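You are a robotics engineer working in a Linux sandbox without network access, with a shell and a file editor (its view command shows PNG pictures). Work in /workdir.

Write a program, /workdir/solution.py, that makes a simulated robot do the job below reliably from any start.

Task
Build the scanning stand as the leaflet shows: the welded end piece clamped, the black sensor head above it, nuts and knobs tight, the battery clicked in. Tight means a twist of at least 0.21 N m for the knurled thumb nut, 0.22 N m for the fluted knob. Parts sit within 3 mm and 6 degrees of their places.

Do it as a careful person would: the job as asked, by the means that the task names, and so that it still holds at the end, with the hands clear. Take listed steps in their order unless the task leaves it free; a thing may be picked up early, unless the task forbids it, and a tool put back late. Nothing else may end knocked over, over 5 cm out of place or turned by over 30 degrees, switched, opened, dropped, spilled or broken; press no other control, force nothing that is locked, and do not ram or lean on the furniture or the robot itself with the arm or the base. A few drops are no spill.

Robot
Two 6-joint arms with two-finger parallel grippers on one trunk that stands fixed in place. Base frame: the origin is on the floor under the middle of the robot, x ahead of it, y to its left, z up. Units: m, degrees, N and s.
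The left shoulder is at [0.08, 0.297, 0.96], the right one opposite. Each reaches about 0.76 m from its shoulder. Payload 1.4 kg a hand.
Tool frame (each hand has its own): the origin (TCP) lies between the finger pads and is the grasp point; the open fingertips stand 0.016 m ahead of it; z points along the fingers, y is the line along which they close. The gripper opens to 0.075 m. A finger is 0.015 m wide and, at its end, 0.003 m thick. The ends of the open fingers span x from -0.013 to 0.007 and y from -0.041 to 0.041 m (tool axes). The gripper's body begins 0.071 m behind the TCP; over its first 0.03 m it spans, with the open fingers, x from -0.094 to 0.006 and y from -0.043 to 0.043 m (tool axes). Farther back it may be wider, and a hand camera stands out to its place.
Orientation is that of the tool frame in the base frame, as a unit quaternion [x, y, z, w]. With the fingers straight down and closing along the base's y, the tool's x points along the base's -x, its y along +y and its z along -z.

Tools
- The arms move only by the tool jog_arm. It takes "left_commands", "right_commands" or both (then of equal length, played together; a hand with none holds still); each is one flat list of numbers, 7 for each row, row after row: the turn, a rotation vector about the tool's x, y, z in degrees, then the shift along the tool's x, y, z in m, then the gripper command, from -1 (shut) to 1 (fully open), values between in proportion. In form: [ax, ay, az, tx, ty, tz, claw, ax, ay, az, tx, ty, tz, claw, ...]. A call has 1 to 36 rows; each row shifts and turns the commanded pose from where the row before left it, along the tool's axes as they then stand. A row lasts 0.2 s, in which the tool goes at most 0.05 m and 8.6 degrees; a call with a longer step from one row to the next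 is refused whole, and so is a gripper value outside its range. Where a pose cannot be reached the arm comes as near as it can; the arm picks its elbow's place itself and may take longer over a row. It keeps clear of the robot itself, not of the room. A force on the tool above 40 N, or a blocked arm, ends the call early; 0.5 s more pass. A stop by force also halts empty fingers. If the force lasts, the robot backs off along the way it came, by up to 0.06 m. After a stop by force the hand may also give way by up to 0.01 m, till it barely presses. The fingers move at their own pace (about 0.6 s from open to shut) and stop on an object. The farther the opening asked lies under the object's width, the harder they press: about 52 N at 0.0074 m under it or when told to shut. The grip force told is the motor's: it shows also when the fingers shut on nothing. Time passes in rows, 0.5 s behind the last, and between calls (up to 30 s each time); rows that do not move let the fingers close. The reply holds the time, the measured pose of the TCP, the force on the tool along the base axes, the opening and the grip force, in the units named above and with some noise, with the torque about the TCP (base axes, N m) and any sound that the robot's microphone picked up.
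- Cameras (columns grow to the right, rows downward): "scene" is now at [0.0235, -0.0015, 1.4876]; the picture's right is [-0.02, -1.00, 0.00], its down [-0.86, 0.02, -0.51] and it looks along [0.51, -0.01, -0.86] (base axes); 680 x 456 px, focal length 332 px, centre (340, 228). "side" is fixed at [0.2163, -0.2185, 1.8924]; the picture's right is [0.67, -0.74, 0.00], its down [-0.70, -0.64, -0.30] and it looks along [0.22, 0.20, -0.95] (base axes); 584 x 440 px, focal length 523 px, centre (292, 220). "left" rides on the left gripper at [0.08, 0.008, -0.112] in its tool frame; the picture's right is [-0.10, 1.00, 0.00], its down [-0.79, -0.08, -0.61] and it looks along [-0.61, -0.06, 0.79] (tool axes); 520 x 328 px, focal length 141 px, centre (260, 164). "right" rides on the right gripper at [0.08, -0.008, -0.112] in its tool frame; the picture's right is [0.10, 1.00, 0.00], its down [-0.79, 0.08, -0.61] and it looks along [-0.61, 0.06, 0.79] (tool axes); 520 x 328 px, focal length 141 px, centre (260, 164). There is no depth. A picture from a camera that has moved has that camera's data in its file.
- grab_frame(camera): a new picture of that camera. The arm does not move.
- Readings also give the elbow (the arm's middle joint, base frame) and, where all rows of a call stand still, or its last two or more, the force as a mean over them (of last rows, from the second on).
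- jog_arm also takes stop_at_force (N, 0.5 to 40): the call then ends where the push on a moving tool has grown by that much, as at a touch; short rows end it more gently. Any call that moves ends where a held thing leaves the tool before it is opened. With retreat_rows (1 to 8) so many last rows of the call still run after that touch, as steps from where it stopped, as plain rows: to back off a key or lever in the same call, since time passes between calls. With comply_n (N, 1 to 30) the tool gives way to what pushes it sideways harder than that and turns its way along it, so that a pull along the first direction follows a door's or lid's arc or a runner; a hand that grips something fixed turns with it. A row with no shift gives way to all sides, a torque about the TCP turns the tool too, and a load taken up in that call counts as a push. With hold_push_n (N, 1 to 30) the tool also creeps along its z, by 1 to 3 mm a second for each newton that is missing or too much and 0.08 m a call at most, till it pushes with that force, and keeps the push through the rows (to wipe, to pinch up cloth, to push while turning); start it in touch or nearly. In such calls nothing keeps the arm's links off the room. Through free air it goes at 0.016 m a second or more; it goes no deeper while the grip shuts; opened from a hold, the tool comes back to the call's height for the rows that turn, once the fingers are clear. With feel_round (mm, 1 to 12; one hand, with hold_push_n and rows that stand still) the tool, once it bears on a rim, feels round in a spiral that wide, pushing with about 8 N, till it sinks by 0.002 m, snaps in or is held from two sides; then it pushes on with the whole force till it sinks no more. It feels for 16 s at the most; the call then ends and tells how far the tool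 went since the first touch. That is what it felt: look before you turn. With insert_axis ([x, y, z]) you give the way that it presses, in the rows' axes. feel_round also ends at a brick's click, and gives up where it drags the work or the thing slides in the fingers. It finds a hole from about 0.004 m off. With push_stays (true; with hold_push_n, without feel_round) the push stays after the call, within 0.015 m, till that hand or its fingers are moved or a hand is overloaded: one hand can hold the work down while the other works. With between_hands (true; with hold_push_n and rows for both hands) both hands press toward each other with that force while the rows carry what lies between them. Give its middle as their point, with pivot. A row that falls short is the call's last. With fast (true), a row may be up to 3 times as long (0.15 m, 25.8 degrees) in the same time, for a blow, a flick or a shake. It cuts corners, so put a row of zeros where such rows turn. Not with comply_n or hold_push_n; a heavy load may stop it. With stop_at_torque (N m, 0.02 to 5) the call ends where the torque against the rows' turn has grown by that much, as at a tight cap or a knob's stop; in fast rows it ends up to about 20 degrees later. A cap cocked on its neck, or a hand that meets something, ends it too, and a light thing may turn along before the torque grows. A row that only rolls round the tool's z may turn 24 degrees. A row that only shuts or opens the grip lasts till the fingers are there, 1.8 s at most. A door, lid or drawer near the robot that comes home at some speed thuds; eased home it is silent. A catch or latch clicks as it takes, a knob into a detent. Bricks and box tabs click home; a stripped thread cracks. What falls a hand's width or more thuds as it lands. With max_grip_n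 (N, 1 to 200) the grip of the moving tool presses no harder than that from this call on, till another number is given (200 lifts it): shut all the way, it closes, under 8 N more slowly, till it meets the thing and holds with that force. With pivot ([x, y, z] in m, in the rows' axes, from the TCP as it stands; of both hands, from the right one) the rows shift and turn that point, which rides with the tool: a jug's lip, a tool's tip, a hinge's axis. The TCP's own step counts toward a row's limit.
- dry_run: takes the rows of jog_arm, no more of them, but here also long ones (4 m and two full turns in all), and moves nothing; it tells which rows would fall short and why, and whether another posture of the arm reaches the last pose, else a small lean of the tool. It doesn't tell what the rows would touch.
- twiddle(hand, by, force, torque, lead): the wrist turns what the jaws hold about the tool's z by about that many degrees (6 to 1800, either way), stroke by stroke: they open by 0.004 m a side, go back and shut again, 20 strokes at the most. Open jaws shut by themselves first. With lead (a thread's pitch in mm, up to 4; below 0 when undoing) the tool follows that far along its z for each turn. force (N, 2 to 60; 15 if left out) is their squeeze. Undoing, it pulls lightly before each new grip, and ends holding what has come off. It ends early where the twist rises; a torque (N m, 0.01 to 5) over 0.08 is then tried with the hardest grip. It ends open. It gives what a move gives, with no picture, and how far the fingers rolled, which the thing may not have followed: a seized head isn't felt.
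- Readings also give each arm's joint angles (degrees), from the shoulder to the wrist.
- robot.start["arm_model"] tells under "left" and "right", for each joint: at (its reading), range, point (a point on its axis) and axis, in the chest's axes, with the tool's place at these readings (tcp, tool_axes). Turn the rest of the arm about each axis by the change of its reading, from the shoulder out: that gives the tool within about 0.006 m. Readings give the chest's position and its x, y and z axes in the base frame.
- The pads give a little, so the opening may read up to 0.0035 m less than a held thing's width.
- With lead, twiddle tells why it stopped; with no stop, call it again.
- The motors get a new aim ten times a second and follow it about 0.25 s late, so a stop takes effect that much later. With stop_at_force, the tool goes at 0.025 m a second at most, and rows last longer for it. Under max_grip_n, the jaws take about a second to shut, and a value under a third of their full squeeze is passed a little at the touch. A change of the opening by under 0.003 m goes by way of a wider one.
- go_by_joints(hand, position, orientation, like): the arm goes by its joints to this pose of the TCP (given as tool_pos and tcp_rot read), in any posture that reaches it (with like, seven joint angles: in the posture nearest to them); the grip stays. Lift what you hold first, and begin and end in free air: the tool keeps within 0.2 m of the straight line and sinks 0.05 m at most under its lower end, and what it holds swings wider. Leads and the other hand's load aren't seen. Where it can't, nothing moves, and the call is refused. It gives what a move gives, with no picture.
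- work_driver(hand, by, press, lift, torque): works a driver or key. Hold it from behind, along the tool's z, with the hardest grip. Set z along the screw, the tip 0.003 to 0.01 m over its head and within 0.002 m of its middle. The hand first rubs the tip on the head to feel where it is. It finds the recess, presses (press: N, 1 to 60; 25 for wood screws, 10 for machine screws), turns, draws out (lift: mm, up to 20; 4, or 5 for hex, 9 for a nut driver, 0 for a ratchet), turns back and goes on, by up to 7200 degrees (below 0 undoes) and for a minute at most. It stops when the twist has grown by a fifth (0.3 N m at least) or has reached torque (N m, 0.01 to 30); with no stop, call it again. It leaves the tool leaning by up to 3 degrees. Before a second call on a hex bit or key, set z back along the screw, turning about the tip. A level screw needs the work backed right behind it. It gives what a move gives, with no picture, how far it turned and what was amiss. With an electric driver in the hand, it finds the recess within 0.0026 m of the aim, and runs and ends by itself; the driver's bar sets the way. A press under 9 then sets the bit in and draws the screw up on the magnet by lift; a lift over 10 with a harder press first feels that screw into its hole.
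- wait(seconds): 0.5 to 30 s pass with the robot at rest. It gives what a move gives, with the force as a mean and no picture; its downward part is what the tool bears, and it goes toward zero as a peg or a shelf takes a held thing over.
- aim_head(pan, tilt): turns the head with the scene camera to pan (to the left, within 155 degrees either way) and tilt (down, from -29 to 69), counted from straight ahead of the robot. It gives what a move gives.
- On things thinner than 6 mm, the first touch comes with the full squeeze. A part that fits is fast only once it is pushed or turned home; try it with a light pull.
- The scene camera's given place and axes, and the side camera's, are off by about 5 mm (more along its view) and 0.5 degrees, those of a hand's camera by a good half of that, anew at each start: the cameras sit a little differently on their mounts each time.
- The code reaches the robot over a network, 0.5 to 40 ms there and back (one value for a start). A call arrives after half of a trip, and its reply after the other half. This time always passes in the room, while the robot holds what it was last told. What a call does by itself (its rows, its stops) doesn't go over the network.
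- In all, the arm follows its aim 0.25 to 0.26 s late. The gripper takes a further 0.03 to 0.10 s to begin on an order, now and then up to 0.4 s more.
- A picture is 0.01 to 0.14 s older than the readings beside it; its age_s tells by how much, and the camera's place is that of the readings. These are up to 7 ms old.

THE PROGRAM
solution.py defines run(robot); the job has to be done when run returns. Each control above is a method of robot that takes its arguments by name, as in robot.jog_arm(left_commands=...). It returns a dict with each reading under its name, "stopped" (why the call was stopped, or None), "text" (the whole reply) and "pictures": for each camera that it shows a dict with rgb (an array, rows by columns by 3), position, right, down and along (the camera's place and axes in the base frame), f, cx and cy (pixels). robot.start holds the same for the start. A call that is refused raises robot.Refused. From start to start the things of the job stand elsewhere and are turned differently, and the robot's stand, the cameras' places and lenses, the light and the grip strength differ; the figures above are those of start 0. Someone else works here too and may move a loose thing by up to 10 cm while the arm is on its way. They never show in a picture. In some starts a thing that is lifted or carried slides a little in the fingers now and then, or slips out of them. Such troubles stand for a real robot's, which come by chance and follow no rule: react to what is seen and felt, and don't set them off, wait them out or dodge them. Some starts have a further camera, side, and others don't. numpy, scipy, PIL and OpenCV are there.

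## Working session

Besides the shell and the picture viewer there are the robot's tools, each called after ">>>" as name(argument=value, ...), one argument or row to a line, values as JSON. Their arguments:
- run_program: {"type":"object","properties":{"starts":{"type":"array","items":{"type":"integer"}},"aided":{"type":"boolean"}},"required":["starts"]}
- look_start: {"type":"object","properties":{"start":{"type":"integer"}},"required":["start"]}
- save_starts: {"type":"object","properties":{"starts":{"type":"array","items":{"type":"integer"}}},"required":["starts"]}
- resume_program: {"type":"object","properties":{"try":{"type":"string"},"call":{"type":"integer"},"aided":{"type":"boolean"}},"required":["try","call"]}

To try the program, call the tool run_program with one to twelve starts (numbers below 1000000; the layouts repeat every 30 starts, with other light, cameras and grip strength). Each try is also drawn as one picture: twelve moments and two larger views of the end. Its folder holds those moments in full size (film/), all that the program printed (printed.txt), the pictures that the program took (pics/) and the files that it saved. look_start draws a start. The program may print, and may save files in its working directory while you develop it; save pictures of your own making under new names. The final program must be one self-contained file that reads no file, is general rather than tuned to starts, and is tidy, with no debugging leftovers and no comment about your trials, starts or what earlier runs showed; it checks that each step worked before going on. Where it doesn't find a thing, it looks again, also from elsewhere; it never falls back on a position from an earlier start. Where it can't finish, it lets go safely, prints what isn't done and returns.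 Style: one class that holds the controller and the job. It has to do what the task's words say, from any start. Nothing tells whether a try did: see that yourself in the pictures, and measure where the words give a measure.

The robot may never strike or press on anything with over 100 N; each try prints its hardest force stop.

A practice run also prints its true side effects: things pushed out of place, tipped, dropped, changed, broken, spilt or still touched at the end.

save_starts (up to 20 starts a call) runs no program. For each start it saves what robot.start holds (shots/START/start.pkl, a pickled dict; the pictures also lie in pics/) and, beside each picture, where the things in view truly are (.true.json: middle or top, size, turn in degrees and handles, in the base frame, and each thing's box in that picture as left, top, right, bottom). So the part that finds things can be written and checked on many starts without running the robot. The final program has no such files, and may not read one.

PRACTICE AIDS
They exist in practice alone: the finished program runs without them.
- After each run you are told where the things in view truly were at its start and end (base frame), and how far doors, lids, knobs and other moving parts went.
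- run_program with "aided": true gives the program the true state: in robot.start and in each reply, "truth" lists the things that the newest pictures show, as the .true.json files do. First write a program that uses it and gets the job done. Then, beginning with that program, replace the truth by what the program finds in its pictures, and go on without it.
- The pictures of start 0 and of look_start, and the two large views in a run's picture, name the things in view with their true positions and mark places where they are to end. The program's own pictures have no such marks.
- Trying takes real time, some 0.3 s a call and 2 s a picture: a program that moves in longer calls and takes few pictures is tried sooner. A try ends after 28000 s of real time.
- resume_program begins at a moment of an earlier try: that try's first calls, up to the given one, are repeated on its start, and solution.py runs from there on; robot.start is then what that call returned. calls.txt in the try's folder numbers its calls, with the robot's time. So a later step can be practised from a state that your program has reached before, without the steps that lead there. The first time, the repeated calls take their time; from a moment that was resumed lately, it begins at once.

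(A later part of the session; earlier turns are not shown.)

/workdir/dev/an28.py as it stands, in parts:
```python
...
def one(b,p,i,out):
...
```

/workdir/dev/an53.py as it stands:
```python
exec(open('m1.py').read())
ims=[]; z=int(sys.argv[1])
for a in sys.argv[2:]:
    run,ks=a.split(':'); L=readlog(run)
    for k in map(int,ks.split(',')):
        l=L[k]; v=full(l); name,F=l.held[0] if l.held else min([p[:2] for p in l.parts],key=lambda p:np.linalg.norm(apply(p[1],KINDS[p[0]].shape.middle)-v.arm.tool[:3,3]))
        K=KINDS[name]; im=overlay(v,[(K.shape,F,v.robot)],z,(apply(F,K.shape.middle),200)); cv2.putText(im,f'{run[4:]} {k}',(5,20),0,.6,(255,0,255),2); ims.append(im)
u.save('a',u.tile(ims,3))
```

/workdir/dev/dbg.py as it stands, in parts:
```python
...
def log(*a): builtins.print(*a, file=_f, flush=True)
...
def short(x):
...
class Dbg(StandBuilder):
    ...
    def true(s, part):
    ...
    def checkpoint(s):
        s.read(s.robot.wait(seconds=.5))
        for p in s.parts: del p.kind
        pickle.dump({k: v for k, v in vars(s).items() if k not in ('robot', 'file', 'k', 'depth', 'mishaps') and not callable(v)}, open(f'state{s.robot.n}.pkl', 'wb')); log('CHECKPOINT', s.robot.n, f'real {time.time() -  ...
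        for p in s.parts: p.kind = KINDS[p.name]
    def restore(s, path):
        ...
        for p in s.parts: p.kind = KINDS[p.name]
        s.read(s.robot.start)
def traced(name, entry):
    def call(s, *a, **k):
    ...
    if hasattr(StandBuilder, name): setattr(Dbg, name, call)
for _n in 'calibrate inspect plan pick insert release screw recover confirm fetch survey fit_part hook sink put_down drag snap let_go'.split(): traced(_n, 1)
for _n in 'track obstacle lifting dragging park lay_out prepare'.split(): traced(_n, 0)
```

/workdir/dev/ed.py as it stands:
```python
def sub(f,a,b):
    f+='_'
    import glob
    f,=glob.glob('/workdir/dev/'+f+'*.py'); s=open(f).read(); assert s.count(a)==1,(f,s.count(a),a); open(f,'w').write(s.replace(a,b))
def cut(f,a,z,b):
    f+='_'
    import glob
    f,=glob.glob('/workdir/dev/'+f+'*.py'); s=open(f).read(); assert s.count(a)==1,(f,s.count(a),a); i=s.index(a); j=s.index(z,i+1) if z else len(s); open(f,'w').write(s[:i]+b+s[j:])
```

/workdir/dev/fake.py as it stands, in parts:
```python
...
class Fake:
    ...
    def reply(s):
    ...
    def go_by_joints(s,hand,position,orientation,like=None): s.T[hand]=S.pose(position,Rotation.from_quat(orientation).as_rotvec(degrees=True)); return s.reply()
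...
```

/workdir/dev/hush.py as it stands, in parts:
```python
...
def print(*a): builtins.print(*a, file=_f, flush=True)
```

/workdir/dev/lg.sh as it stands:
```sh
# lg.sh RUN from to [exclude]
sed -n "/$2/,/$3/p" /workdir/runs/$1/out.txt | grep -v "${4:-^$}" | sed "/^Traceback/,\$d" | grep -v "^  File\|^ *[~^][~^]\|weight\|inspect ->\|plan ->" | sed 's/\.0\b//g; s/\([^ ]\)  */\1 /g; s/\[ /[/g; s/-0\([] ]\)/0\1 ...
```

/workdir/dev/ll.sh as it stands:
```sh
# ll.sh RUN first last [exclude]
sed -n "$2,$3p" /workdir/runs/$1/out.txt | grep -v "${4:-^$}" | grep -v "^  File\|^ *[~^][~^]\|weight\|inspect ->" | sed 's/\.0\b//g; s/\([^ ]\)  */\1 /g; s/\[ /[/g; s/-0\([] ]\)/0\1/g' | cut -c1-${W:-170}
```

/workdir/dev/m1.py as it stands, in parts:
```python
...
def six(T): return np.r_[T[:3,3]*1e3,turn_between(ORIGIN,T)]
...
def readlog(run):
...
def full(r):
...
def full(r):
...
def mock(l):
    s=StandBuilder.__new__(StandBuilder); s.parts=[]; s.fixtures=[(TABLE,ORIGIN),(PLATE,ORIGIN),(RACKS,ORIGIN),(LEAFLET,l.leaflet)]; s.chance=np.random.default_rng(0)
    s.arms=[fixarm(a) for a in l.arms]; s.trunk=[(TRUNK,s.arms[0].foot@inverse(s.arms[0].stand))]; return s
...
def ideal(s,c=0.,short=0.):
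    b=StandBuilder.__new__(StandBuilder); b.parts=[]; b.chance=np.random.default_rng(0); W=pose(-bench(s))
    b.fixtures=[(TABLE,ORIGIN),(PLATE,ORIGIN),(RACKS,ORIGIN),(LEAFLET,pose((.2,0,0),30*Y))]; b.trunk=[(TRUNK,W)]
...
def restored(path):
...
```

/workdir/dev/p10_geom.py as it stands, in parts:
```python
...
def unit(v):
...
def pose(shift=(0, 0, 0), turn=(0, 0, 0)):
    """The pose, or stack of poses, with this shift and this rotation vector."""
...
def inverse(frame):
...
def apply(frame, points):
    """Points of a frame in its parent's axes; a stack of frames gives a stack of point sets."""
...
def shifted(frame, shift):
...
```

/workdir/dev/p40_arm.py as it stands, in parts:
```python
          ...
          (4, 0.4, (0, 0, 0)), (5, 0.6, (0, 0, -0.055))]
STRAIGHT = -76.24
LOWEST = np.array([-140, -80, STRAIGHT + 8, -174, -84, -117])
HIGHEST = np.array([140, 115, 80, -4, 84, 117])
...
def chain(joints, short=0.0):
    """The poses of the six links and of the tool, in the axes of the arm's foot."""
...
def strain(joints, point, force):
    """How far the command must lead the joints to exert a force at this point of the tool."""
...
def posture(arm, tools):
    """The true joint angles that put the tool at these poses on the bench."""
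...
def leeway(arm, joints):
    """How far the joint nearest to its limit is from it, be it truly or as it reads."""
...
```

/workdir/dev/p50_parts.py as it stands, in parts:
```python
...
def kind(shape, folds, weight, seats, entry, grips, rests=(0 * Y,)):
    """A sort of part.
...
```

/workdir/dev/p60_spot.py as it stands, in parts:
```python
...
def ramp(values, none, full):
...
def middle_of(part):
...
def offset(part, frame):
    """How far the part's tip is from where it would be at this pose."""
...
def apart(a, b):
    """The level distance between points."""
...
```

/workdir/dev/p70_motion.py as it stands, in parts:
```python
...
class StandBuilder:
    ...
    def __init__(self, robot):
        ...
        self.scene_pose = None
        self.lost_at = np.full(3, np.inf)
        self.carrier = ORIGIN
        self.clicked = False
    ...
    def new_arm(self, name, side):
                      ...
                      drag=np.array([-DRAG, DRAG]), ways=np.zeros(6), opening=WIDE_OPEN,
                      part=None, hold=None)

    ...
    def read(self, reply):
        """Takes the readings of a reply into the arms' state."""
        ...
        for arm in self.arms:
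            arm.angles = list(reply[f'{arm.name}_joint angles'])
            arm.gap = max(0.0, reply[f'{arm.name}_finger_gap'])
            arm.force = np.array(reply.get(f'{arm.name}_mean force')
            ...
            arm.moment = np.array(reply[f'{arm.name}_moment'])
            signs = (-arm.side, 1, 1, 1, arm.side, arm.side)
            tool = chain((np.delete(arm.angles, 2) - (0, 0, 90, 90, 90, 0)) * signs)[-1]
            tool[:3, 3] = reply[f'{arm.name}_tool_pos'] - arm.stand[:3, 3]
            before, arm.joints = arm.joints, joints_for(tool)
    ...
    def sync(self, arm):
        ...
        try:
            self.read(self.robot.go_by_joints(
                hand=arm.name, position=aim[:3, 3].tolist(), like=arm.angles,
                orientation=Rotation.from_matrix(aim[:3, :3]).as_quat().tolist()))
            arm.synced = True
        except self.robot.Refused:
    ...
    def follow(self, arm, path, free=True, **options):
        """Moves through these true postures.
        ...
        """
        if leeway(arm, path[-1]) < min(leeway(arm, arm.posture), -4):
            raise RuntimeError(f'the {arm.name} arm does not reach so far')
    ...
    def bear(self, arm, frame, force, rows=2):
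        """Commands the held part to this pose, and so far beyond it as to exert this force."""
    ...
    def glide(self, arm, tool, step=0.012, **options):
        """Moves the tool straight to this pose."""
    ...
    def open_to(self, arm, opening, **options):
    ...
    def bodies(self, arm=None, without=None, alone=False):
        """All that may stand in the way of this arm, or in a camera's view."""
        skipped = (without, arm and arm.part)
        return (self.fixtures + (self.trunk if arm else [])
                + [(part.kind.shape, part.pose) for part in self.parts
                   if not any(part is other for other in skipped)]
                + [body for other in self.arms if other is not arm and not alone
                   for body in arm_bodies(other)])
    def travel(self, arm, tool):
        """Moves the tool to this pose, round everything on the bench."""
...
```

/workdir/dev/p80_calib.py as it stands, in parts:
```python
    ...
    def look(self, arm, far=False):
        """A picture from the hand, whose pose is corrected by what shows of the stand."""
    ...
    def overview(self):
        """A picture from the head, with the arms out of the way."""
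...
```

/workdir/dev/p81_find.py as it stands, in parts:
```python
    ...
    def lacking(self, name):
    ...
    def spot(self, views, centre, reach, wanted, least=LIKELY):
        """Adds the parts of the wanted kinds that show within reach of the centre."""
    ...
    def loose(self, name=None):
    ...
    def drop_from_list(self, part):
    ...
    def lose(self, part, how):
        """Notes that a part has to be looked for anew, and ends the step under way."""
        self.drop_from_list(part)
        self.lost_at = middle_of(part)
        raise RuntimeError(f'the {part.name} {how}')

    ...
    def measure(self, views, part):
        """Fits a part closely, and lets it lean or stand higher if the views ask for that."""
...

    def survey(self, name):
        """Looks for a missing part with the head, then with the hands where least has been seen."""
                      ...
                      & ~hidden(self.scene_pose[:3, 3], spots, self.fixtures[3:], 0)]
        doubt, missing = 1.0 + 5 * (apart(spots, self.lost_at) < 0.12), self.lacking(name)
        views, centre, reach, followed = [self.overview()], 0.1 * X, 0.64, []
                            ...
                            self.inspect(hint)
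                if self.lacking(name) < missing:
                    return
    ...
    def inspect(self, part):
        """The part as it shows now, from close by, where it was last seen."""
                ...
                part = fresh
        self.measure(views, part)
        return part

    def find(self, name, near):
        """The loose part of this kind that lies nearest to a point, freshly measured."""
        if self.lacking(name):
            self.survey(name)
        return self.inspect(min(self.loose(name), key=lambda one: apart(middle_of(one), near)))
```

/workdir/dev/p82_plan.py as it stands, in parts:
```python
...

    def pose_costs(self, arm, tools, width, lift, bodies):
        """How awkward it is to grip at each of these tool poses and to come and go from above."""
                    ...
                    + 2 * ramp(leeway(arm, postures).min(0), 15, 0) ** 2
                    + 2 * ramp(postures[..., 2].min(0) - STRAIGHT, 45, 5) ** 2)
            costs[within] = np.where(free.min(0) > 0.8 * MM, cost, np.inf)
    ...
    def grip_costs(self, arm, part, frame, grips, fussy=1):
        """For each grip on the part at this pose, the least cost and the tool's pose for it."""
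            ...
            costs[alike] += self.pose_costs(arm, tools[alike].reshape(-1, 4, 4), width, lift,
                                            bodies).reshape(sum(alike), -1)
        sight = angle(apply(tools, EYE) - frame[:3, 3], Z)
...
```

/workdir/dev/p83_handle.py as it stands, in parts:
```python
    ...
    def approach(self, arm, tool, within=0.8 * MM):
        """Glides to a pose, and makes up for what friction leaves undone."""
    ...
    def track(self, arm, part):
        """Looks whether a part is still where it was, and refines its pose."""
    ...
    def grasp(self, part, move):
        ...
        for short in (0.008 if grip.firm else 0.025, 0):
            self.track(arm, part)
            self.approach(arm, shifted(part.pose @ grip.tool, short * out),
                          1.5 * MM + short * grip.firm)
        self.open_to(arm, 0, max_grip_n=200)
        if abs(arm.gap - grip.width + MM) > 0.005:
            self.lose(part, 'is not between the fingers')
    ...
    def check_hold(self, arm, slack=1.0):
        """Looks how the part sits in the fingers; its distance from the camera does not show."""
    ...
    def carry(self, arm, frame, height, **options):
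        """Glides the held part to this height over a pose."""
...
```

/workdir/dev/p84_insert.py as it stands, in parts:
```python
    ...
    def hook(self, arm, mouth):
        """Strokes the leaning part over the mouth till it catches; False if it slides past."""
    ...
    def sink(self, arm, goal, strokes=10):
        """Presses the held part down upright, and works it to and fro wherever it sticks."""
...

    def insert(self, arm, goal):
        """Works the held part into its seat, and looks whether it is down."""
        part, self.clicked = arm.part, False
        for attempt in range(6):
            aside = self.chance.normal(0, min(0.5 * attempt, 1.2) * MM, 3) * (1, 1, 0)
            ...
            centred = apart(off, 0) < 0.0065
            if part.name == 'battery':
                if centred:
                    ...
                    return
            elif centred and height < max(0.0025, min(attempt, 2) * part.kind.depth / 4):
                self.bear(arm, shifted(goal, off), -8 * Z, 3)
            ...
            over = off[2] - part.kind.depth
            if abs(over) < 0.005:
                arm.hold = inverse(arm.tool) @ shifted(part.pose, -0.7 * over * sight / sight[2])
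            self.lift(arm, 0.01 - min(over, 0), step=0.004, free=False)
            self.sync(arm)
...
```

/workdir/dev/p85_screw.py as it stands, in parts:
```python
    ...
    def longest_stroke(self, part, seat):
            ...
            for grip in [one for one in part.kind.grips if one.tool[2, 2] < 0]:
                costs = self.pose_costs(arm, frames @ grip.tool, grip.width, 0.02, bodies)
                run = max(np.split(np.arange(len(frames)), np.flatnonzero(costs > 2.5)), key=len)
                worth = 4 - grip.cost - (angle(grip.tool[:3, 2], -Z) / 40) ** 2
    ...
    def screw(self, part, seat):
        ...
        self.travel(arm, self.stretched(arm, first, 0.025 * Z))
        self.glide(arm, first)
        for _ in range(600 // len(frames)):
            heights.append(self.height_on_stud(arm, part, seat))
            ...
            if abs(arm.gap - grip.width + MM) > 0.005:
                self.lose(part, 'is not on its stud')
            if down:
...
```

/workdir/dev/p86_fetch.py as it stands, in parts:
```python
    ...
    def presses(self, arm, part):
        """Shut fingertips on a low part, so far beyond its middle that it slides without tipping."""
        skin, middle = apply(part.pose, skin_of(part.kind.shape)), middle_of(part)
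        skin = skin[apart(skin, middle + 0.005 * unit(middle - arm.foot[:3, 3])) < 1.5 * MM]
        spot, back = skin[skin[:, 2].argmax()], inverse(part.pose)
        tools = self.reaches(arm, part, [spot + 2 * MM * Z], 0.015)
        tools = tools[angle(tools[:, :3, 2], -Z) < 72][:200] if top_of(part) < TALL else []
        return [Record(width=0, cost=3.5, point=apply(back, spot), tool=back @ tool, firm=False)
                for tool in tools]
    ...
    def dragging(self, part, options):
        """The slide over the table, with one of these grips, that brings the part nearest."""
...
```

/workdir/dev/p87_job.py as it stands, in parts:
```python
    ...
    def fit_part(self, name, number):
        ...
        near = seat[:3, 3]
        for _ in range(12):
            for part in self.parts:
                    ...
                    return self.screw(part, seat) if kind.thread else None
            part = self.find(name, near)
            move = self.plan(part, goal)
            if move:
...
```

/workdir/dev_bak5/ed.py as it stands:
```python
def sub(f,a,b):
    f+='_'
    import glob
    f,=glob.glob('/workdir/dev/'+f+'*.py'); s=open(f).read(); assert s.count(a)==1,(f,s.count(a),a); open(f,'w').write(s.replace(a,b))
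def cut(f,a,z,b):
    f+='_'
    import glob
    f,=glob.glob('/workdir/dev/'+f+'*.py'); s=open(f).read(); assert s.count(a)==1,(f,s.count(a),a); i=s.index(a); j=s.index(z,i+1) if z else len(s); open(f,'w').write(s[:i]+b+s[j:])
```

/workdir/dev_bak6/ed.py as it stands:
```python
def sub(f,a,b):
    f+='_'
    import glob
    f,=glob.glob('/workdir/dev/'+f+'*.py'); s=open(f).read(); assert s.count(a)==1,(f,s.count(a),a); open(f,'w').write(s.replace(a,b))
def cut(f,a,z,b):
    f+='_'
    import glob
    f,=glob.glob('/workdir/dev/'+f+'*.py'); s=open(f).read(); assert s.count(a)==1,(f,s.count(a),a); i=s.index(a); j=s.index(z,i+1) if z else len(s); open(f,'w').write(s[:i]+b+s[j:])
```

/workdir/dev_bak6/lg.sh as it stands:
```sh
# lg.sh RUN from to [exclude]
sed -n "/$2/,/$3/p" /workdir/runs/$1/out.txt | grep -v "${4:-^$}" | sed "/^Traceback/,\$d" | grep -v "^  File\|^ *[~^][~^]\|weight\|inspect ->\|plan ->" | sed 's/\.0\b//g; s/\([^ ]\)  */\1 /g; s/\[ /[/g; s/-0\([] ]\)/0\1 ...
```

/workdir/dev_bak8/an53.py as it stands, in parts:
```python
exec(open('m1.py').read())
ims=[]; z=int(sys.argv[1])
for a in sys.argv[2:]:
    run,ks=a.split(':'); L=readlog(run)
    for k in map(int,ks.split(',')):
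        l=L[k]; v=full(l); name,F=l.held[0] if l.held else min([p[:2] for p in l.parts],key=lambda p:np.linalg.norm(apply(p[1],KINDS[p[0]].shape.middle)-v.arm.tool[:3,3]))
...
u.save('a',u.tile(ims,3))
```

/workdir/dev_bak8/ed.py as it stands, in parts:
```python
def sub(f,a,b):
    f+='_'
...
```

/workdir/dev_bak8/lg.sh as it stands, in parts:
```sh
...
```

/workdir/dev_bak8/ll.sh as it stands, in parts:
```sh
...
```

```bash
cd /workdir/dev; cat > /tmp/e.py <<'E'
from ed import *
sub('p70',"        self.lost_at = np.full(3, np.inf)\n","        self.lost = {}\n")
sub('p70','''        skipped = (without, arm and arm.part)
        return (self.fixtures + (self.trunk if arm else [])
                + [(part.kind.shape, part.pose) for part in self.parts
''','''        skipped = (without, arm and arm.part)
        unseen = [part for name, part in self.lost.items() if arm and name == 'square post']
        return (self.fixtures + (self.trunk if arm else [])
                + [(part.kind.shape, part.pose) for part in self.parts + unseen
''')
sub('p81','''        self.lost_at = middle_of(part)
        raise RuntimeError(f'the {part.name} {how}')''','''        self.lost.setdefault(part.name, part)
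        raise LookupError(f'the {part.name} {how}')''')
cut('p81','        doubt, missing = 1.0 + 5','                if self.lacking(name) < missing','''        doubt, missing = np.ones(len(spots)), self.lacking(name)
        last_seen = [self.lost[name]] if name in self.lost else []
        for part in last_seen:
            doubt[apart(spots, middle_of(part)) < 0.12] = 6
        views, centre, reach, followed = [self.overview()], 0.1 * X, 0.64, []
        for _ in range(16):
            for view in views:
                known = len(self.parts)
                self.spot([view], centre, reach, [name], least=0.25)
                self.parts, hints = self.parts[:known], self.parts[known:] + last_seen
                for hint in sorted(hints, key=lambda one: not one.berthed):
                    if self.lacking(name) == missing and all(
                            apart(middle_of(hint), one) > 0.025 for one in followed):
                        followed.append(middle_of(hint))
                        self.follow_up(hint)
''')
sub('p81','''    def survey(self, name):''','''    def follow_up(self, hint):
        """Takes a close look at what may be a part, and keeps it if it is one."""
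        self.parts.append(hint)
        try:
            self.inspect(hint)
        except LookupError:
            self.drop_from_list(hint)

    def survey(self, name):''')
sub('p81','''        self.measure(views, part)
        return part

''','''        self.measure(views, part)
        if not self.lacking(part.name):
            self.lost.pop(part.name, None)
        return part

''')
cut('p81','''
    def find(''',None,'')
sub('p87','''            part = self.find(name, near)
''','''            if self.lacking(name):
                self.survey(name)
                continue
            part = self.inspect(min(self.loose(name), key=lambda one: apart(middle_of(one), near)))
''')
sub('p87','for _ in range(12):','for _ in range(15):')
sub('p83','''        self.open_to(arm, 0, max_grip_n=200)
        if abs(arm.gap''','''        opening = arm.opening
        self.open_to(arm, 0, max_grip_n=200)
        if arm.gap > grip.width + 0.004:
            self.open_to(arm, opening)
            self.approach(arm, shifted(arm.tool, 0.003 * Z))
            self.open_to(arm, 0)
        if abs(arm.gap''')
cut('p84','''        for attempt in range(6):''','''            if part.name == 'battery':''','''        for attempt, nearer in enumerate(np.array([0, 2.5, -2.5, 0, 5, -5]) * MM):
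            sight = unit(middle_of(part) - apply(arm.tool, EYE))
            aside = self.chance.normal(nearer * sight, min(attempt, 1) * 0.6 * MM)
            goal = shifted(seat, aside * (1, 1, 0))
            self.enter(arm, goal)
            self.check_hold(arm, 0.5)
            off = offset(part, goal)
            height = off[2] - sight[2] * (off[:2] @ sight[:2]) / (sight[:2] @ sight[:2] + 0.3)
            centred = apart(off, 0) < 0.0065
''')
sub('p84','''    def insert(self, arm, goal):''','''    def enter(self, arm, goal):
        """Tries once to get the held part in; if it has come beside its stud, it is drawn off."""
        part = arm.part
        mouth = shifted(goal, part.kind.depth * Z)
        if not part.kind.lean:
            self.carry(arm, mouth, 0.005)
            self.check_hold(arm, 0.5)
            self.carry(arm, mouth, 0, free=False)
        if not part.kind.lean or self.hook(arm, mouth):
            self.sink(arm, goal)
            off = offset(part, goal)
            if part.kind.thread and 0.003 < apart(off, 0) < 0.009:
                self.bear(arm, shifted(goal, off), 3 * unit(off * (1, 1, 0)) - PUSH * Z, 3)
        self.bear(arm, shifted(goal, offset(part, goal)), -PUSH * Z, 3)

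    def insert(self, arm, seat):''')
sub('p84','min(attempt, 2) * part.kind.depth / 4)','min(attempt, 2) * part.kind.depth / 5)')
sub('p84','''            if abs(over) < 0.005:
                arm.hold = inverse(arm.tool) @ shifted(part.pose, -0.7 * over * sight / sight[2])
''','''            if centred and abs(over) < 0.005:
                farther = -over * sight[2] / (sight[2] ** 2 + 0.3)
                arm.hold = inverse(arm.tool) @ shifted(part.pose, farther * sight)
''')
sub('p85','''                costs = self.pose_costs(arm, frames @ grip.tool, grip.width, 0.02, bodies)
''','''                tools = shifted(frames, -2 * MM * Z) @ grip.tool
                costs = self.pose_costs(arm, tools, grip.width, 0.02, bodies)
''')
sub('p85','''        self.glide(arm, first)
''','''        self.track(arm, part)
        self.glide(arm, first)
''')
sub('p85','''                self.lose(part, 'is not on its stud')''','''                raise RuntimeError(f'the fingers miss the {part.name} on its stud')''')
sub('p86','''        skin = skin[apart(skin, middle + 0.005 * unit(middle - arm.foot[:3, 3])) < 1.5 * MM]
''','''        away = apart(skin, middle + 0.005 * unit(middle - arm.foot[:3, 3]))
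        skin = skin[away < away.min() + 1.5 * MM]
''')
sub('p86','cost=3.5, point','cost=15, point')
E
PYTHONPATH=. python3 /tmp/e.py; sed -i 's/b.parts=\[\]; b.chance/b.parts=[]; b.lost={}; b.chance/; s/s.parts=\[\]; s.fixtures/s.parts=[]; s.lost={}; s.fixtures/' m1.py; export OMP_NUM_THREADS=1; (python3 an28.py 32 33 34 35 36 37 40 41 44 45 46 47 > /tmp/o1.txt 2>&1 &) ; (python3 an28.py 30 48 49 50 51 52 53 54 55 56 57 > /tmp/o2.txt 2>&1 &) ; n=$(grep -n "heard: thud" ../runs/031_start46/out.txt | cut -d: -f1); W=170 sh ll.sh 031_start46 $((n-14)) $((n+22)) " b \["
```

```text
      hook -> True
    sink n1460 t2291 right [0.9 149.1 189 0 0 45]
    look#274 r [-3.2 0.4 -1.8 -0.4 -0.5 -0.3]
    hold found 0.87/86 amt [0 0.1 0 0.4 0] > [1.5 1.7 0.9 0.7 -1.2 -0.4] 4.9
  release n1465 t2299 right
    !! n1467 None | heard: thud
  confirm n1468 t2303 right fluted knob
    look#275 r [0.3 -1 -0.8 0 0.4 -0.2]
    sitting fluted knob False score -0.47 found 0.47/118 [-0.3 0.1 1.2 1.7 -1.1 0] 
    !! n1471 stopped in row 36 (right hand): the arm was blocked; the commanded pose is now the measured one | stopped in row 36 (right hand): the arm was blocked; the co
    RAISED park RuntimeError('the right arm was stopped in row 36 (right hand): the arm was blocked; the commanded pose is now the measured one') 
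recover n1471 t2312 
CHECKPOINT 1475 real 2200 cpu 193
fit_part n1475 t2317 fluted knob 1
  inspect n1475 t2317 fluted knob
    !! n1477 None | right hand out of reach, approached as far as the arm can: row 7 (row 7: joint 3, 4 at its end (1 is at the shoulder); short by 0.008 m and 1 degrees)
    RAISED park RuntimeError('the right arm fell short of its way') 
recover n1477 t2320 
CHECKPOINT 1481 real 2204 cpu 193
fit_part n1481 t2324 fluted knob 1
  inspect n1481 t2324 fluted knob
    !! n1483 None | right hand out of reach, approached as far as the arm can: row 2 (row 2: joint 3, 4 at its end (1 is at the shoulder); short by 0.004 m and 1 degrees)
    RAISED park RuntimeError('the right arm fell short of its way') 
recover n1483 t2326 
CHECKPOINT 1487 real 2207 cpu 194
fit_part n1487 t2330 fluted knob 1
  inspect n1487 t2330 fluted knob
    !! n1489 None | right hand out of reach, approached as far as the arm can: row 2 (row 2: joint 3, 4 at its end (1 is at the shoulder); short by 0.008 m and 1 degrees)
```

```bash
cd /workdir/dev; grep "n1471 stop" ../runs/031_start46/out.txt | cut -c190-700; python3 - <<'E'
exec(open('/workdir/dev/m1.py').read())
L=readlog('031_start46')
a=full(L[275]).arms[1]; print(a.joints,six(a.tool), a.errors[OFFSET])
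for n in (1475,1481,1487):
    s=restored(f'/workdir/runs/031_start46/state{n}.pkl'); a=s.arms[1]; print(n,a.joints,a.command,a.angles,six(a.tool))
E
rm -f ../v/*; python3 an53.py 4 031_start46:271,272,273,274,275
```

```text
 the measured one
[ 46.53  65.75 -74.54 -33.81   0.25  -4.25] [  4.59 149.91 207.43 -53.80 131.23  20.04] [ 0.54  0.10 -0.12  1.46 -0.78  2.28]
1475 [ -7.37  48.14 -68.66 -10.98   1.19  -1.22] [ -7.32  45.54 -65.48 -13.36   1.21  -1.19] [-7.4, 56.0, 0.0, 5.2, 87.3, 88.8, 1.2] [  84.64 -360.10  305.71    7.79  150.27   -2.35]
1481 [-11.08  42.26 -63.97 -14.88   1.59  -0.61] [-11.24  42.88 -64.46 -14.22   1.72  -0.57] [-11.1, 54.2, 0.0, 1.6, 87.6, 88.4, 0.6] [  78.29 -389.85  339.33   11.03  144.76   -3.91]
1487 [-11.24  43.38 -67.96 -12.62   1.62  -0.57] [-11.34  42.19 -64.86 -14.23   1.72  -0.57] [-11.2, 51.9, 0.0, 4.6, 86.3, 88.4, 0.6] [  76.34 -391.03  345.10   11.15  144.40   -3.99]
```

View /workdir/v/a.png

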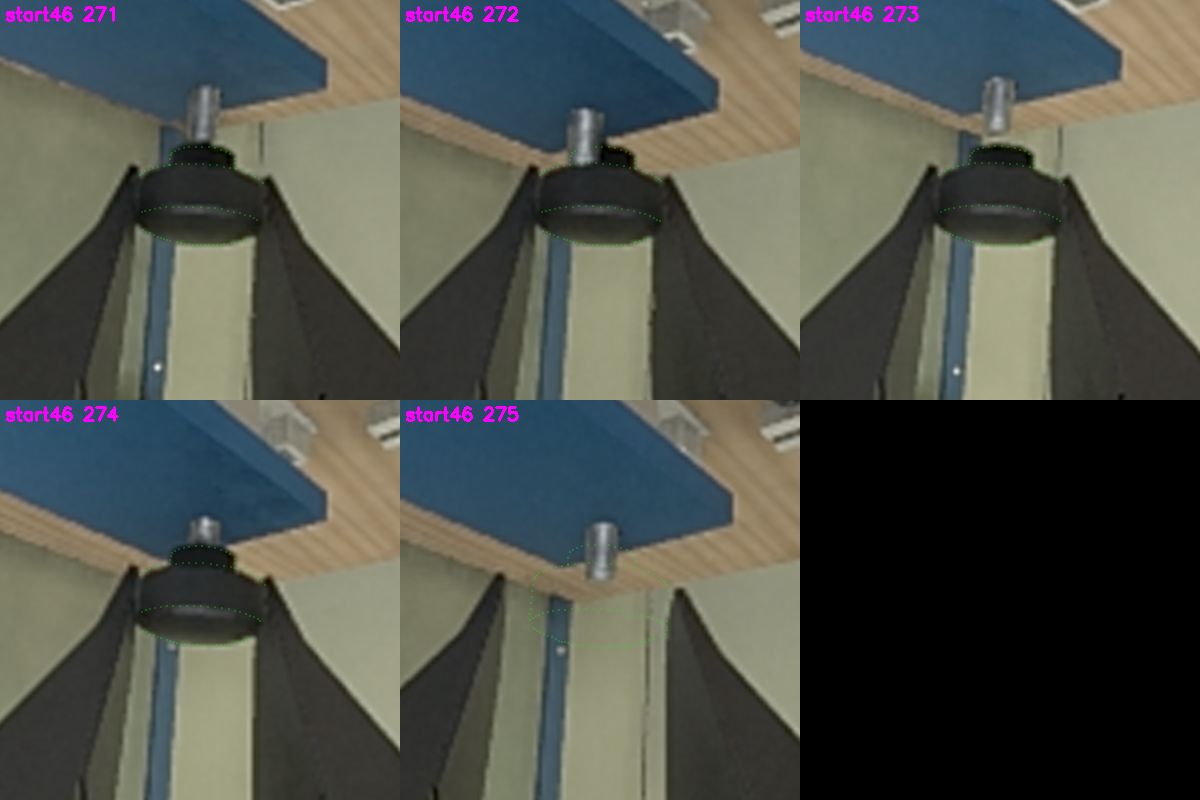

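```bash
cd /workdir/dev; cat > /tmp/e.py <<'E'
from ed import *
sub('p70','''            arm.angles = list(reply[f'{arm.name}_joint angles'])
''','')
sub('p70','''            signs = (-arm.side, 1, 1, 1, arm.side, arm.side)
            tool = chain((np.delete(arm.angles, 2) - (0, 0, 90, 90, 90, 0)) * signs)[-1]
''','''            angles = np.delete(reply[f'{arm.name}_joint angles'], 2)
            tool = chain((angles - ZERO_READINGS) * arm.signs)[-1]
''')
sub('p70','''part=None, hold=None)''','''signs=(-side, 1, 1, 1, side, side), part=None, hold=None)''')
sub('p70','''        try:
            self.read(self.robot.go_by_joints(
                hand=arm.name, position=aim[:3, 3].tolist(), like=arm.angles,
''','''        elbow_up = (arm.command + (0, -5, 10, -5, 0, 0)) * arm.signs + ZERO_READINGS
        try:
            self.read(self.robot.go_by_joints(
                hand=arm.name, position=aim[:3, 3].tolist(), like=np.insert(elbow_up, 2, 0).tolist(),
''')
sub('p40','STRAIGHT = -76.24\n','ZERO_READINGS = np.array([0, 0, 90, 90, 90, 0])\nSTRAIGHT = -76.24\n')
sub('p82','def pose_costs(self, arm, tools, width, lift, bodies):','def pose_costs(self, arm, tools, width, lift, bodies, fussy=0):')
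sub('p82','+ 2 * ramp(postures[..., 2].min(0) - STRAIGHT, 45, 5) ** 2)','+ (2 + 6 * fussy ** 3) * ramp(postures[..., 2].min(0) - STRAIGHT, 45, 5) ** 2)')
sub('p82','bodies).reshape(sum(alike), -1)','bodies, fussy).reshape(sum(alike), -1)')
E
PYTHONPATH=. python3 /tmp/e.py; for r in 44 48; do n=$(grep -n "does not reach" ../runs/031_start$r/out.txt | head -1| cut -d: -f1); head -$n ../runs/031_start$r/out.txt | grep "pick n" | tail -1 | sed 's/  */ /g'; W=190 sh ll.sh 031_start$r $((n-4)) $((n+6)) " b \["; done; grep -A12 "n1[0-9]* stopped in row 18" ../runs/031_start48/out.txt | cut -c1-150 | head -20
```

```text
 pick n266 t480 rest button left grip[-11.9 0.0 30.4 0.0 126.0 0.0] -> [-62.0 -0.0 8.0 0.0 -0.0 30.0] seat None c0.0 q[-50.6 44.1 11.9 -68.4 51.9 73.9]
    look#76 l
    track -> found 0.97/87 amt [0.2 -1.3 0.5 0.1 0.2 0]
    look#77 l
    track -> found 0.96/72 amt [0.7 -0.1 -0.4 0.1 0.2 0]
    RAISED pick RuntimeError('the left arm does not reach so far') 
recover n271 t488 
CHECKPOINT 275 real 681 cpu 94
fit_part n275 t492 rest button 2
  inspect n275 t492 rest button
    look#78 l [0.2 0 0.3 0 0 0.1]
    look#79 l
 pick n1395 t2431 fluted knob right grip[ -5.7 0.0 17.2 0.0 135.0 0.0] -> [ 0.3 148.1 189.0 -0.0 -0.0 45.0] seat 1 c0.0 q[ 37.9 54.6 -46.4 -52.0 5.3 4.4]
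    hold found 0.77/90 amt [0.3 0 -0.1 -0.4 0] > [-0.6 -2.5 1.9 0.1 -1.9 0.3] -1.2
  release n1426 t2482 right
    RAISED release RuntimeError('the right arm does not reach so far') 
recover n1428 t2484 
CHECKPOINT 1432 real 2762 cpu 404
fit_part n1432 t2491 fluted knob 1
  inspect n1432 t2491 fluted knob
    look#305 l [1.4 1 0.6 0 0.2 -0.3]
    look#306 l
    !! n1596 stopped in row 18 (left hand): the held thing left the tool; the commanded pose is now the measured one | stopped in row 18 (left hand): 
    !! n1597 stopped (left hand): the held thing left the tool; the commanded pose is now the measured one | stopped (left hand): the held thing left 
    look#336 l [-0.2 -0.1 -0.0  0.1  0.0 -0.0]
    height 1.6 t2822 []
    twist 0.02
    twist 0.53
    twist 0.61
CHECKPOINT 1608 real 3060 cpu 410
fit_part n1608 t2832 black sensor head 0
  inspect n1608 t2832 black sensor head
    look#337 r [ 0.2 -0.2 -0.0 -0.1 -0.1 -0.0]
    look#338 r [-0.3 -0.0  0.3  0.0 -0.2  0.1]
    measured black sensor head [-109.3 -221.5    0.2   -0.3    0.5  162.2] 2.8 true-mine [-0.6  0.2 -0.5] yaw -18.0
```

```bash
cd /workdir/dev; cat > /tmp/e.py <<'E'
from ed import *
sub('p70','min(leeway(arm, arm.posture), -4)','min(leeway(arm, arm.posture) - 3, -4.5)')
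E
PYTHONPATH=. python3 /tmp/e.py; sleep 560; cat /tmp/o1.txt /tmp/o2.txt | sed 's/\.0\b//g'
```

```text
32 182s EARLY hea-r
33 57s but-l but-r but-r
34 258s pos-l pos-l cla-l<c2.9 roll30 b45> cla-l
35 87s pos-l cla-l<c1.9 roll23 b32> cla-l cla-r
30 79s pos-l drag[-62, -37] cla-l<c2.3 roll-19 b41> cla-l
48 175s EARLY nut-l<c2.9 roll10 b22> cla-l cla-r cla-r
```

```bash
cd /workdir/dev; W=190 sh lg.sh 031_start35 "fit_part.*piece" "fit_part.*clamp" " b \[\|look#\|hold f\|CHECK\|inspect n\|release\|scene\|dragging\|lifting" | head -44
```

```text
fit_part n314 t528 welded end piece 0
    measured welded end piece [225.7 -362.5 0.8 1 -0.2 -67.7] 2.5 true-mine [0.5 1.7 -1.1] yaw -68
  plan n322 t547 welded end piece target[0 0 36 0 0 -90] seat 0
  fetch n322 t547 welded end piece
    obstacle -> battery
      measured battery [121.8 -396.8 2.5 -1.5 -0.7 36] 3.1 
    fetch n328 t564 battery 1
      pick n328 t564 battery right grip[0 -3.6 25.9 -112.2 112.2 26.9] -> [72.6 -458.7 -0.5 0 0 -157.5] seat None c0.2 q[-14.1 60 -24.3 -51.8 -21.5 -50.4]
        track -> found 0.96/218 amt [-0.7 -0.4 -3 -0.2 0 0]
        track -> found 0.96/216 amt [1.1 -0.4 1.6 -0.4 -0.3 0.3]
      place n338 t582 gap 43.2 force [1.9 -0.6 -2.5] hold err [0 0 -0.1 0 0 0]
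    measured welded end piece [226 -361.5 0.6 0.6 -0.4 -68.5] 2.5 true-mine [0.3 0.6 -0.9] yaw -68
  plan n354 t601 welded end piece target[0 0 36 0 0 -90] seat 0
  fetch n354 t601 welded end piece
    pick n354 t601 welded end piece right grip[0 1.7 44.2 -94.8 99.9 48.1] -> [48.3 -276.4 0 0 0 -22.5] seat None c2.7 q[-9 50 -2.1 -62.5 49.2 66.4]
      track -> found 0.95/282 amt [-0.1 0 0.4 -0.7 1.9 0.3]
      track -> found 0.96/277 amt [0.1 -0.1 0.2 -0.4 0.2 0.1]
    place n364 t625 gap 56.3 force [-0.9 0.7 -5.1] hold err [-5.6 0 -2.1 0 -0.6 0]
    measured welded end piece [52.5 -277.6 0.8 0.8 -0.5 -22.8] 2.5 true-mine [0.7 0.8 -1.1] yaw -23
  plan n380 t647 welded end piece target[0 0 36 0 0 -90] seat 0
  pick n380 t647 welded end piece right grip[0 7.3 31.5 -117.6 117.6 18.6] -> [0 0 36 0 0 -90] seat 0 c0 q[34.9 63.7 -42.6 -35.4 -9.8 -33.8]
    track -> found 0.89/283 amt [0.3 0.4 -0.5 0.2 0.5 0]
    track -> found 0.91/274 amt [-0.1 0.1 -0.1 0.5 -0.1 0]
    !! n388 stopped in row 4 (right hand): the held thing left the tool; the commanded pose is now the measured one | stopped in row 4 (right hand): the held thing left the tool; the command
    RAISED pick RuntimeError('the welded end piece slipped out of the fingers') 
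recover n388 t659 
fit_part n393 t665 welded end piece 0
  survey n393 t665 welded end piece
      measured welded end piece [54.2 -279.9 0.3 1.5 -0.1 -25.3] 2.6 true-mine [0 0.4 -0.6] yaw -25
    measured welded end piece [54.1 -279.8 0.8 1.3 -0.4 -24.8] 2.6 true-mine [0.1 0.2 -1] yaw -25
  plan n408 t691 welded end piece target[0 0 36 0 0 -90] seat 0
  pick n408 t691 welded end piece right grip[0 7.3 31.5 -117.6 117.6 18.6] -> [0 0 36 0 0 -90] seat 0 c0 q[34.9 63.5 -42.2 -35.6 -9.7 -33.9]
    track -> found 0.89/284 amt [0.2 0.3 -0.8 -0.3 0.1 -0.1]
    track -> found 0.90/275 amt [0.1 0 0.5 0.1 -0.1 0]
    !! n416 stopped in row 4 (right hand): the held thing left the tool; the commanded pose is now the measured one | stopped in row 4 (right hand): the held thing left the tool; the command
    RAISED pick RuntimeError('the welded end piece slipped out of the fingers') 
recover n416 t703 
fit_part n421 t709 welded end piece 0
  survey n421 t709 welded end piece
      measured welded end piece [53 -281.1 -0.2 -0.3 -0.2 -27] 2.6 true-mine [0 -0.1 -0.1] yaw -27
    measured welded end piece [52.8 -280.8 0.8 0.9 -0.5 -26.7] 2.6 true-mine [0.4 0.1 -1.1] yaw -27
  plan n436 t733 welded end piece target[0 0 36 0 0 -90] seat 0
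  pick n436 t733 welded end piece right grip[0 7.3 31.5 -117.6 117.6 18.6] -> [0 0 36 0 0 -90] seat 0 c0 q[35 63.7 -42.6 -35.4 -9.9 -33.9]
    track -> found 0.89/283 amt [0.3 0.3 -0.6 0.5 0.4 -0.1]
```

```bash
cd /workdir/dev; python3 tr.py 031_start35 target 0; python3 - <<'E'
exec(open('/workdir/dev/m1.py').read())
L=readlog('031_start35')
for k in (119,122,140): print(k,L[k].n,[(p[0].split()[-1],(p[1][:3,3]*1e3).round().tolist()) for p in L[k].parts if 'targ' in p[0] or 'clamp' in p[0]])
E
sleep 420; cat /tmp/o1.txt /tmp/o2.txt | sed 's/\.0\b//g'
```

```text
[499. 217. 768.] k0-122 n7-487 yaw -77.0
[286. 237. 768.] k0-144 n7-591 yaw 16.0
[480. 224. 750.] k123-144 n493-591 yaw -105.0
119 473 [('clamp', [-19.0, 376.0, -0.0]), ('target', [18.0, 217.0, 0.0]), ('target', [-196.0, 237.0, 0.0]), ('clamp', [198.0, 315.0, -8.0])]
122 487 [('clamp', [-19.0, 376.0, -0.0]), ('target', [18.0, 217.0, 0.0]), ('target', [-196.0, 237.0, 0.0]), ('clamp', [174.0, 233.0, -6.0])]
140 576 [('clamp', [-19.0, 376.0, -0.0]), ('target', [-196.0, 237.0, 0.0]), ('clamp', [134.0, 237.0, 11.0])]
32 182s EARLY hea-r
33 57s but-l but-r but-r
34 258s pos-l pos-l cla-l<c2.9 roll30 b45> cla-l
35 87s pos-l cla-l<c1.9 roll23 b32> cla-l cla-r
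36 210s pos-l drag[-89, -35] but-l cla-l<c3 roll28 b29> cla-l cla-r
37 160s pos-l cla-l<c1.9 roll-19 b33> cla-r pos-l cla-l<c2.5 roll-3 b26> cla-l
30 79s pos-l drag[-62, -37] cla-l<c2.3 roll-19 b41> cla-l
48 175s EARLY nut-l<c2.9 roll10 b22> cla-l cla-r cla-r
49 374s EARLY hea-r but-r<c2 roll10 b73> but-r but-r but-l but-r but-r nut-l<c3.1 roll-10 b25> nut-l
50 37s
51 351s EARLY nut-r<c2.1 roll-2 b22> cla-l<c1.9 roll16 b34> cla-l cla-r
```

```bash
cd /workdir/dev; ls ../runs/031_start34/state*.pkl | xargs -n1 basename | tr '\n' ' '; cat build.sh; cat > e13.py <<'E'
def run(robot):
    global BENCH
    BENCH=np.array([.482,.1,.74]); s=Dbg(robot); s.restore('/workdir/runs/031_start34/state364.pkl')
    part=s.inspect(s.loose('strap clamp')[0]); arm=s.arms[0]
    grips=s.presses(arm,part); costs=s.grip_costs(arm,part,part.pose,grips,0)[0]
    move=s.dragging(part,sorted([(c,arm,g) for c,g in zip(costs,grips)],key=lambda o:o[0])); log(short(move))
    grip,slide=move.grip,(move.end-move.start)[:3,3]
    arm.opening=.03; s.travel(arm, shifted(part.pose @ grip.tool, 0.035 * Z)); s.track(arm, part)
    arm.opening, tool = 0, part.pose @ grip.tool
    s.approach(arm, shifted(tool, 0.006 * Z), 2 * MM)
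    def show(w):
        s.look(arm); log(w,'tip off',(apply(arm.tool,.016*Z)-apply(tool,.016*Z))*1e3,'F',arm.force,s.true(part))
    show('over')
    path = posture(arm, pose(np.outer(np.linspace(0, 1, 30), slide)) @ tool)
    path += strain(path, 0.016 * Z, -FORCE * Z)
    s.follow(arm, path[[0,0,0]], free=False); show('press')
    for k in range(0,30,6): s.follow(arm, path[k:k+6], free=False); show(k)
FORCE=4
E
sh build.sh e13.py
```

```text
state130.pkl state165.pkl state209.pkl state254.pkl state293.pkl state326.pkl state366.pkl state390.pkl state427.pkl state464.pkl state502.pkl state521.pkl state531.pkl state541.pkl state551.pkl state561.pkl state67.pkl cd /workdir/dev; if [ -z "$1" ]; then cat p[0-9]*.py > ../solution.py; else cat p[0-9]*.py dbg.py "$@" > ../solution.py; fi; python3 -m py_compile ../solution.py
```

```bash
cd /workdir/dev; python3 - <<'E'
s=open('dbg.py').read()
s=s.replace("        s.read(s.robot.start)\n","        for a in s.arms: a.signs = (-a.side, 1, 1, 1, a.side, a.side)\n        s.read(s.robot.start)\n")
s=s.replace("for p in s.parts: del p.kind","P = list({id(p): p for p in s.parts + list(s.lost.values())}.values())\n        for p in P: del p.kind")
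s=s.replace("for p in s.parts: p.kind = KINDS[p.name]","for p in s.parts + list(s.lost.values()): p.kind = KINDS[p.name]")
s=s.replace("'calibrate inspect plan","'calibrate inspect enter plan")
open('dbg.py','w').write(s)
E
sed -i 's/state364/state366/' e13.py; sh build.sh e13.py
```

```text
(no output)
```

>>> resume_program(
  try="031_start34",
  call=366,
  aided=true,
)

```text
start 34: the program ran to its end; ended at 614 s after 25 calls; force stops 0; side effects: none; picture: runs/035_start34/film.png
truly, at the start (base frame, m): rest button middle [0.373, 0.277, 0.754], turned -63.0 degrees; rest button middle [0.269, 0.492, 0.754], turned 139.0 degrees; rest button middle [0.272, 0.115, 0.754], turned 56.0 degrees; locating pin middle [0.28, 0.232, 0.761], turned -67.0 degrees; locating pin middle [0.512, 0.561, 0.761], turned 64.0 degrees; reference target middle [0.332, 0.215, 0.768], turned -69.0 degrees; reference target middle [0.517, 0.515, 0.768], turned 101.0 degrees; welded end piece middle [0.382, -0.203, 0.761], turned 2.0 degrees; strap clamp middle [0.463, 0.475, 0.754], turned -90.0 degrees; strap clamp middle [0.673, 0.46, 0.746], turned -100.0 degrees; square post middle [0.595, 0.45, 0.83], turned -90.0 degrees; square post middle [0.595, 0.386, 0.83], turned -90.0 degrees; sensor bridge middle [0.61, 0.087, 0.748], turned 87.0 degrees; black sensor head middle [0.526, -0.181, 0.78], turned 85.0 degrees; knurled thumb nut middle [0.456, 0.338, 0.748], turned 76.0 degrees; knurled thumb nut middle [0.495, 0.406, 0.748], turned 104.0 degrees
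truly, at the end (base frame, m): rest button middle [0.509, 0.15, 0.762], turned -1.0 degrees; rest button middle [0.455, 0.1, 0.762], turned 22.0 degrees; rest button middle [0.509, 0.05, 0.762], turned -168.0 degrees; locating pin middle [0.455, 0.05, 0.768], turned 81.0 degrees; locating pin middle [0.455, 0.15, 0.768], turned -104.0 degrees; reference target middle [0.332, 0.215, 0.768], turned -69.0 degrees; reference target middle [0.517, 0.515, 0.768], turned 101.0 degrees; welded end piece middle [0.482, 0.1, 0.797], turned -90.0 degrees; strap clamp middle [0.482, 0.019, 0.776], turned -90.0 degrees; strap clamp middle [0.671, 0.458, 0.746], turned -99.0 degrees; square post middle [0.595, 0.45, 0.83], turned -90.0 degrees; square post middle [0.595, 0.386, 0.83], turned -90.0 degrees; sensor bridge middle [0.61, 0.087, 0.748], turned 87.0 degrees; black sensor head middle [0.526, -0.181, 0.78], turned 85.0 degrees; knurled thumb nut middle [0.456, 0.338, 0.748], turned 76.0 degrees; knurled thumb nut middle [0.495, 0.406, 0.748], turned 104.0 degrees
```

```bash
cd /workdir/dev; r=$(ls ../runs | tail -1); grep -v "look#" ../runs/$r/out.txt | cut -c1-200; rm -f ../v/*; python3 an53.py 4 $r:3,4,5,6,7,9
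```

```text
inspect n366 t0 strap clamp
  measured strap clamp [189.9 355.0  -6.9 -15.0  17.9  78.6] 2.7 true-mine [0.3 0.1 0.4] yaw -100.0
  inspect -> strap clamp
dragging -> left grip[ -7.1   7.8  37.8  19.1 148.5 -72.6] -> [130.6 459.4  -6.9 -15.0  17.9  78.6] seat 0 c14.1 q[ 40.2  77.3 -41.9 -70.0 -43.0  49.7]
left grip[ -7.1   7.8  37.8  19.1 148.5 -72.6] -> [130.6 459.4  -6.9 -15.0  17.9  78.6] seat 0 c14.1 q[ 40.2  77.3 -41.9 -70.0 -43.0  49.7]
track -> found 0.86/188 amt [ 0.2  0.2  0.2 -0.2  0.0  0.1]
over tip off [-0.6 -0.3  4.0] F [ 6.8  3.4 -2.7] true-mine [-0.2 -0.2  0.2] yaw -100.0
press tip off [ 0.7  3.9 -2.7] F [-4.8 -1.7  6.1] true-mine [-0.2 -3.2  1.2] yaw -100.0
0 tip off [-19.2  25.0 -13.6] F [1.1 0.4 1.5] true-mine [-2.2 -2.2  0.2] yaw -99.0
6 tip off [-29.3  31.1 -19.6] F [-4.3 -5.3  3.0] true-mine [-2.2 -2.2  0.2] yaw -99.0
12 tip off [-40.7  49.2 -19.1] F [-0.7 -2.3  1.3] true-mine [-2.2 -2.2  0.2] yaw -99.0
18 tip off [-53.2  69.2 -18.9] F [-4.5 -6.4  3.1] true-mine [-2.2 -2.2  0.2] yaw -99.0
24 tip off [-65.1  91.4 -19.0] F [-4.0 -5.7  2.9] true-mine [-2.2 -2.2  0.2] yaw -99.0
```

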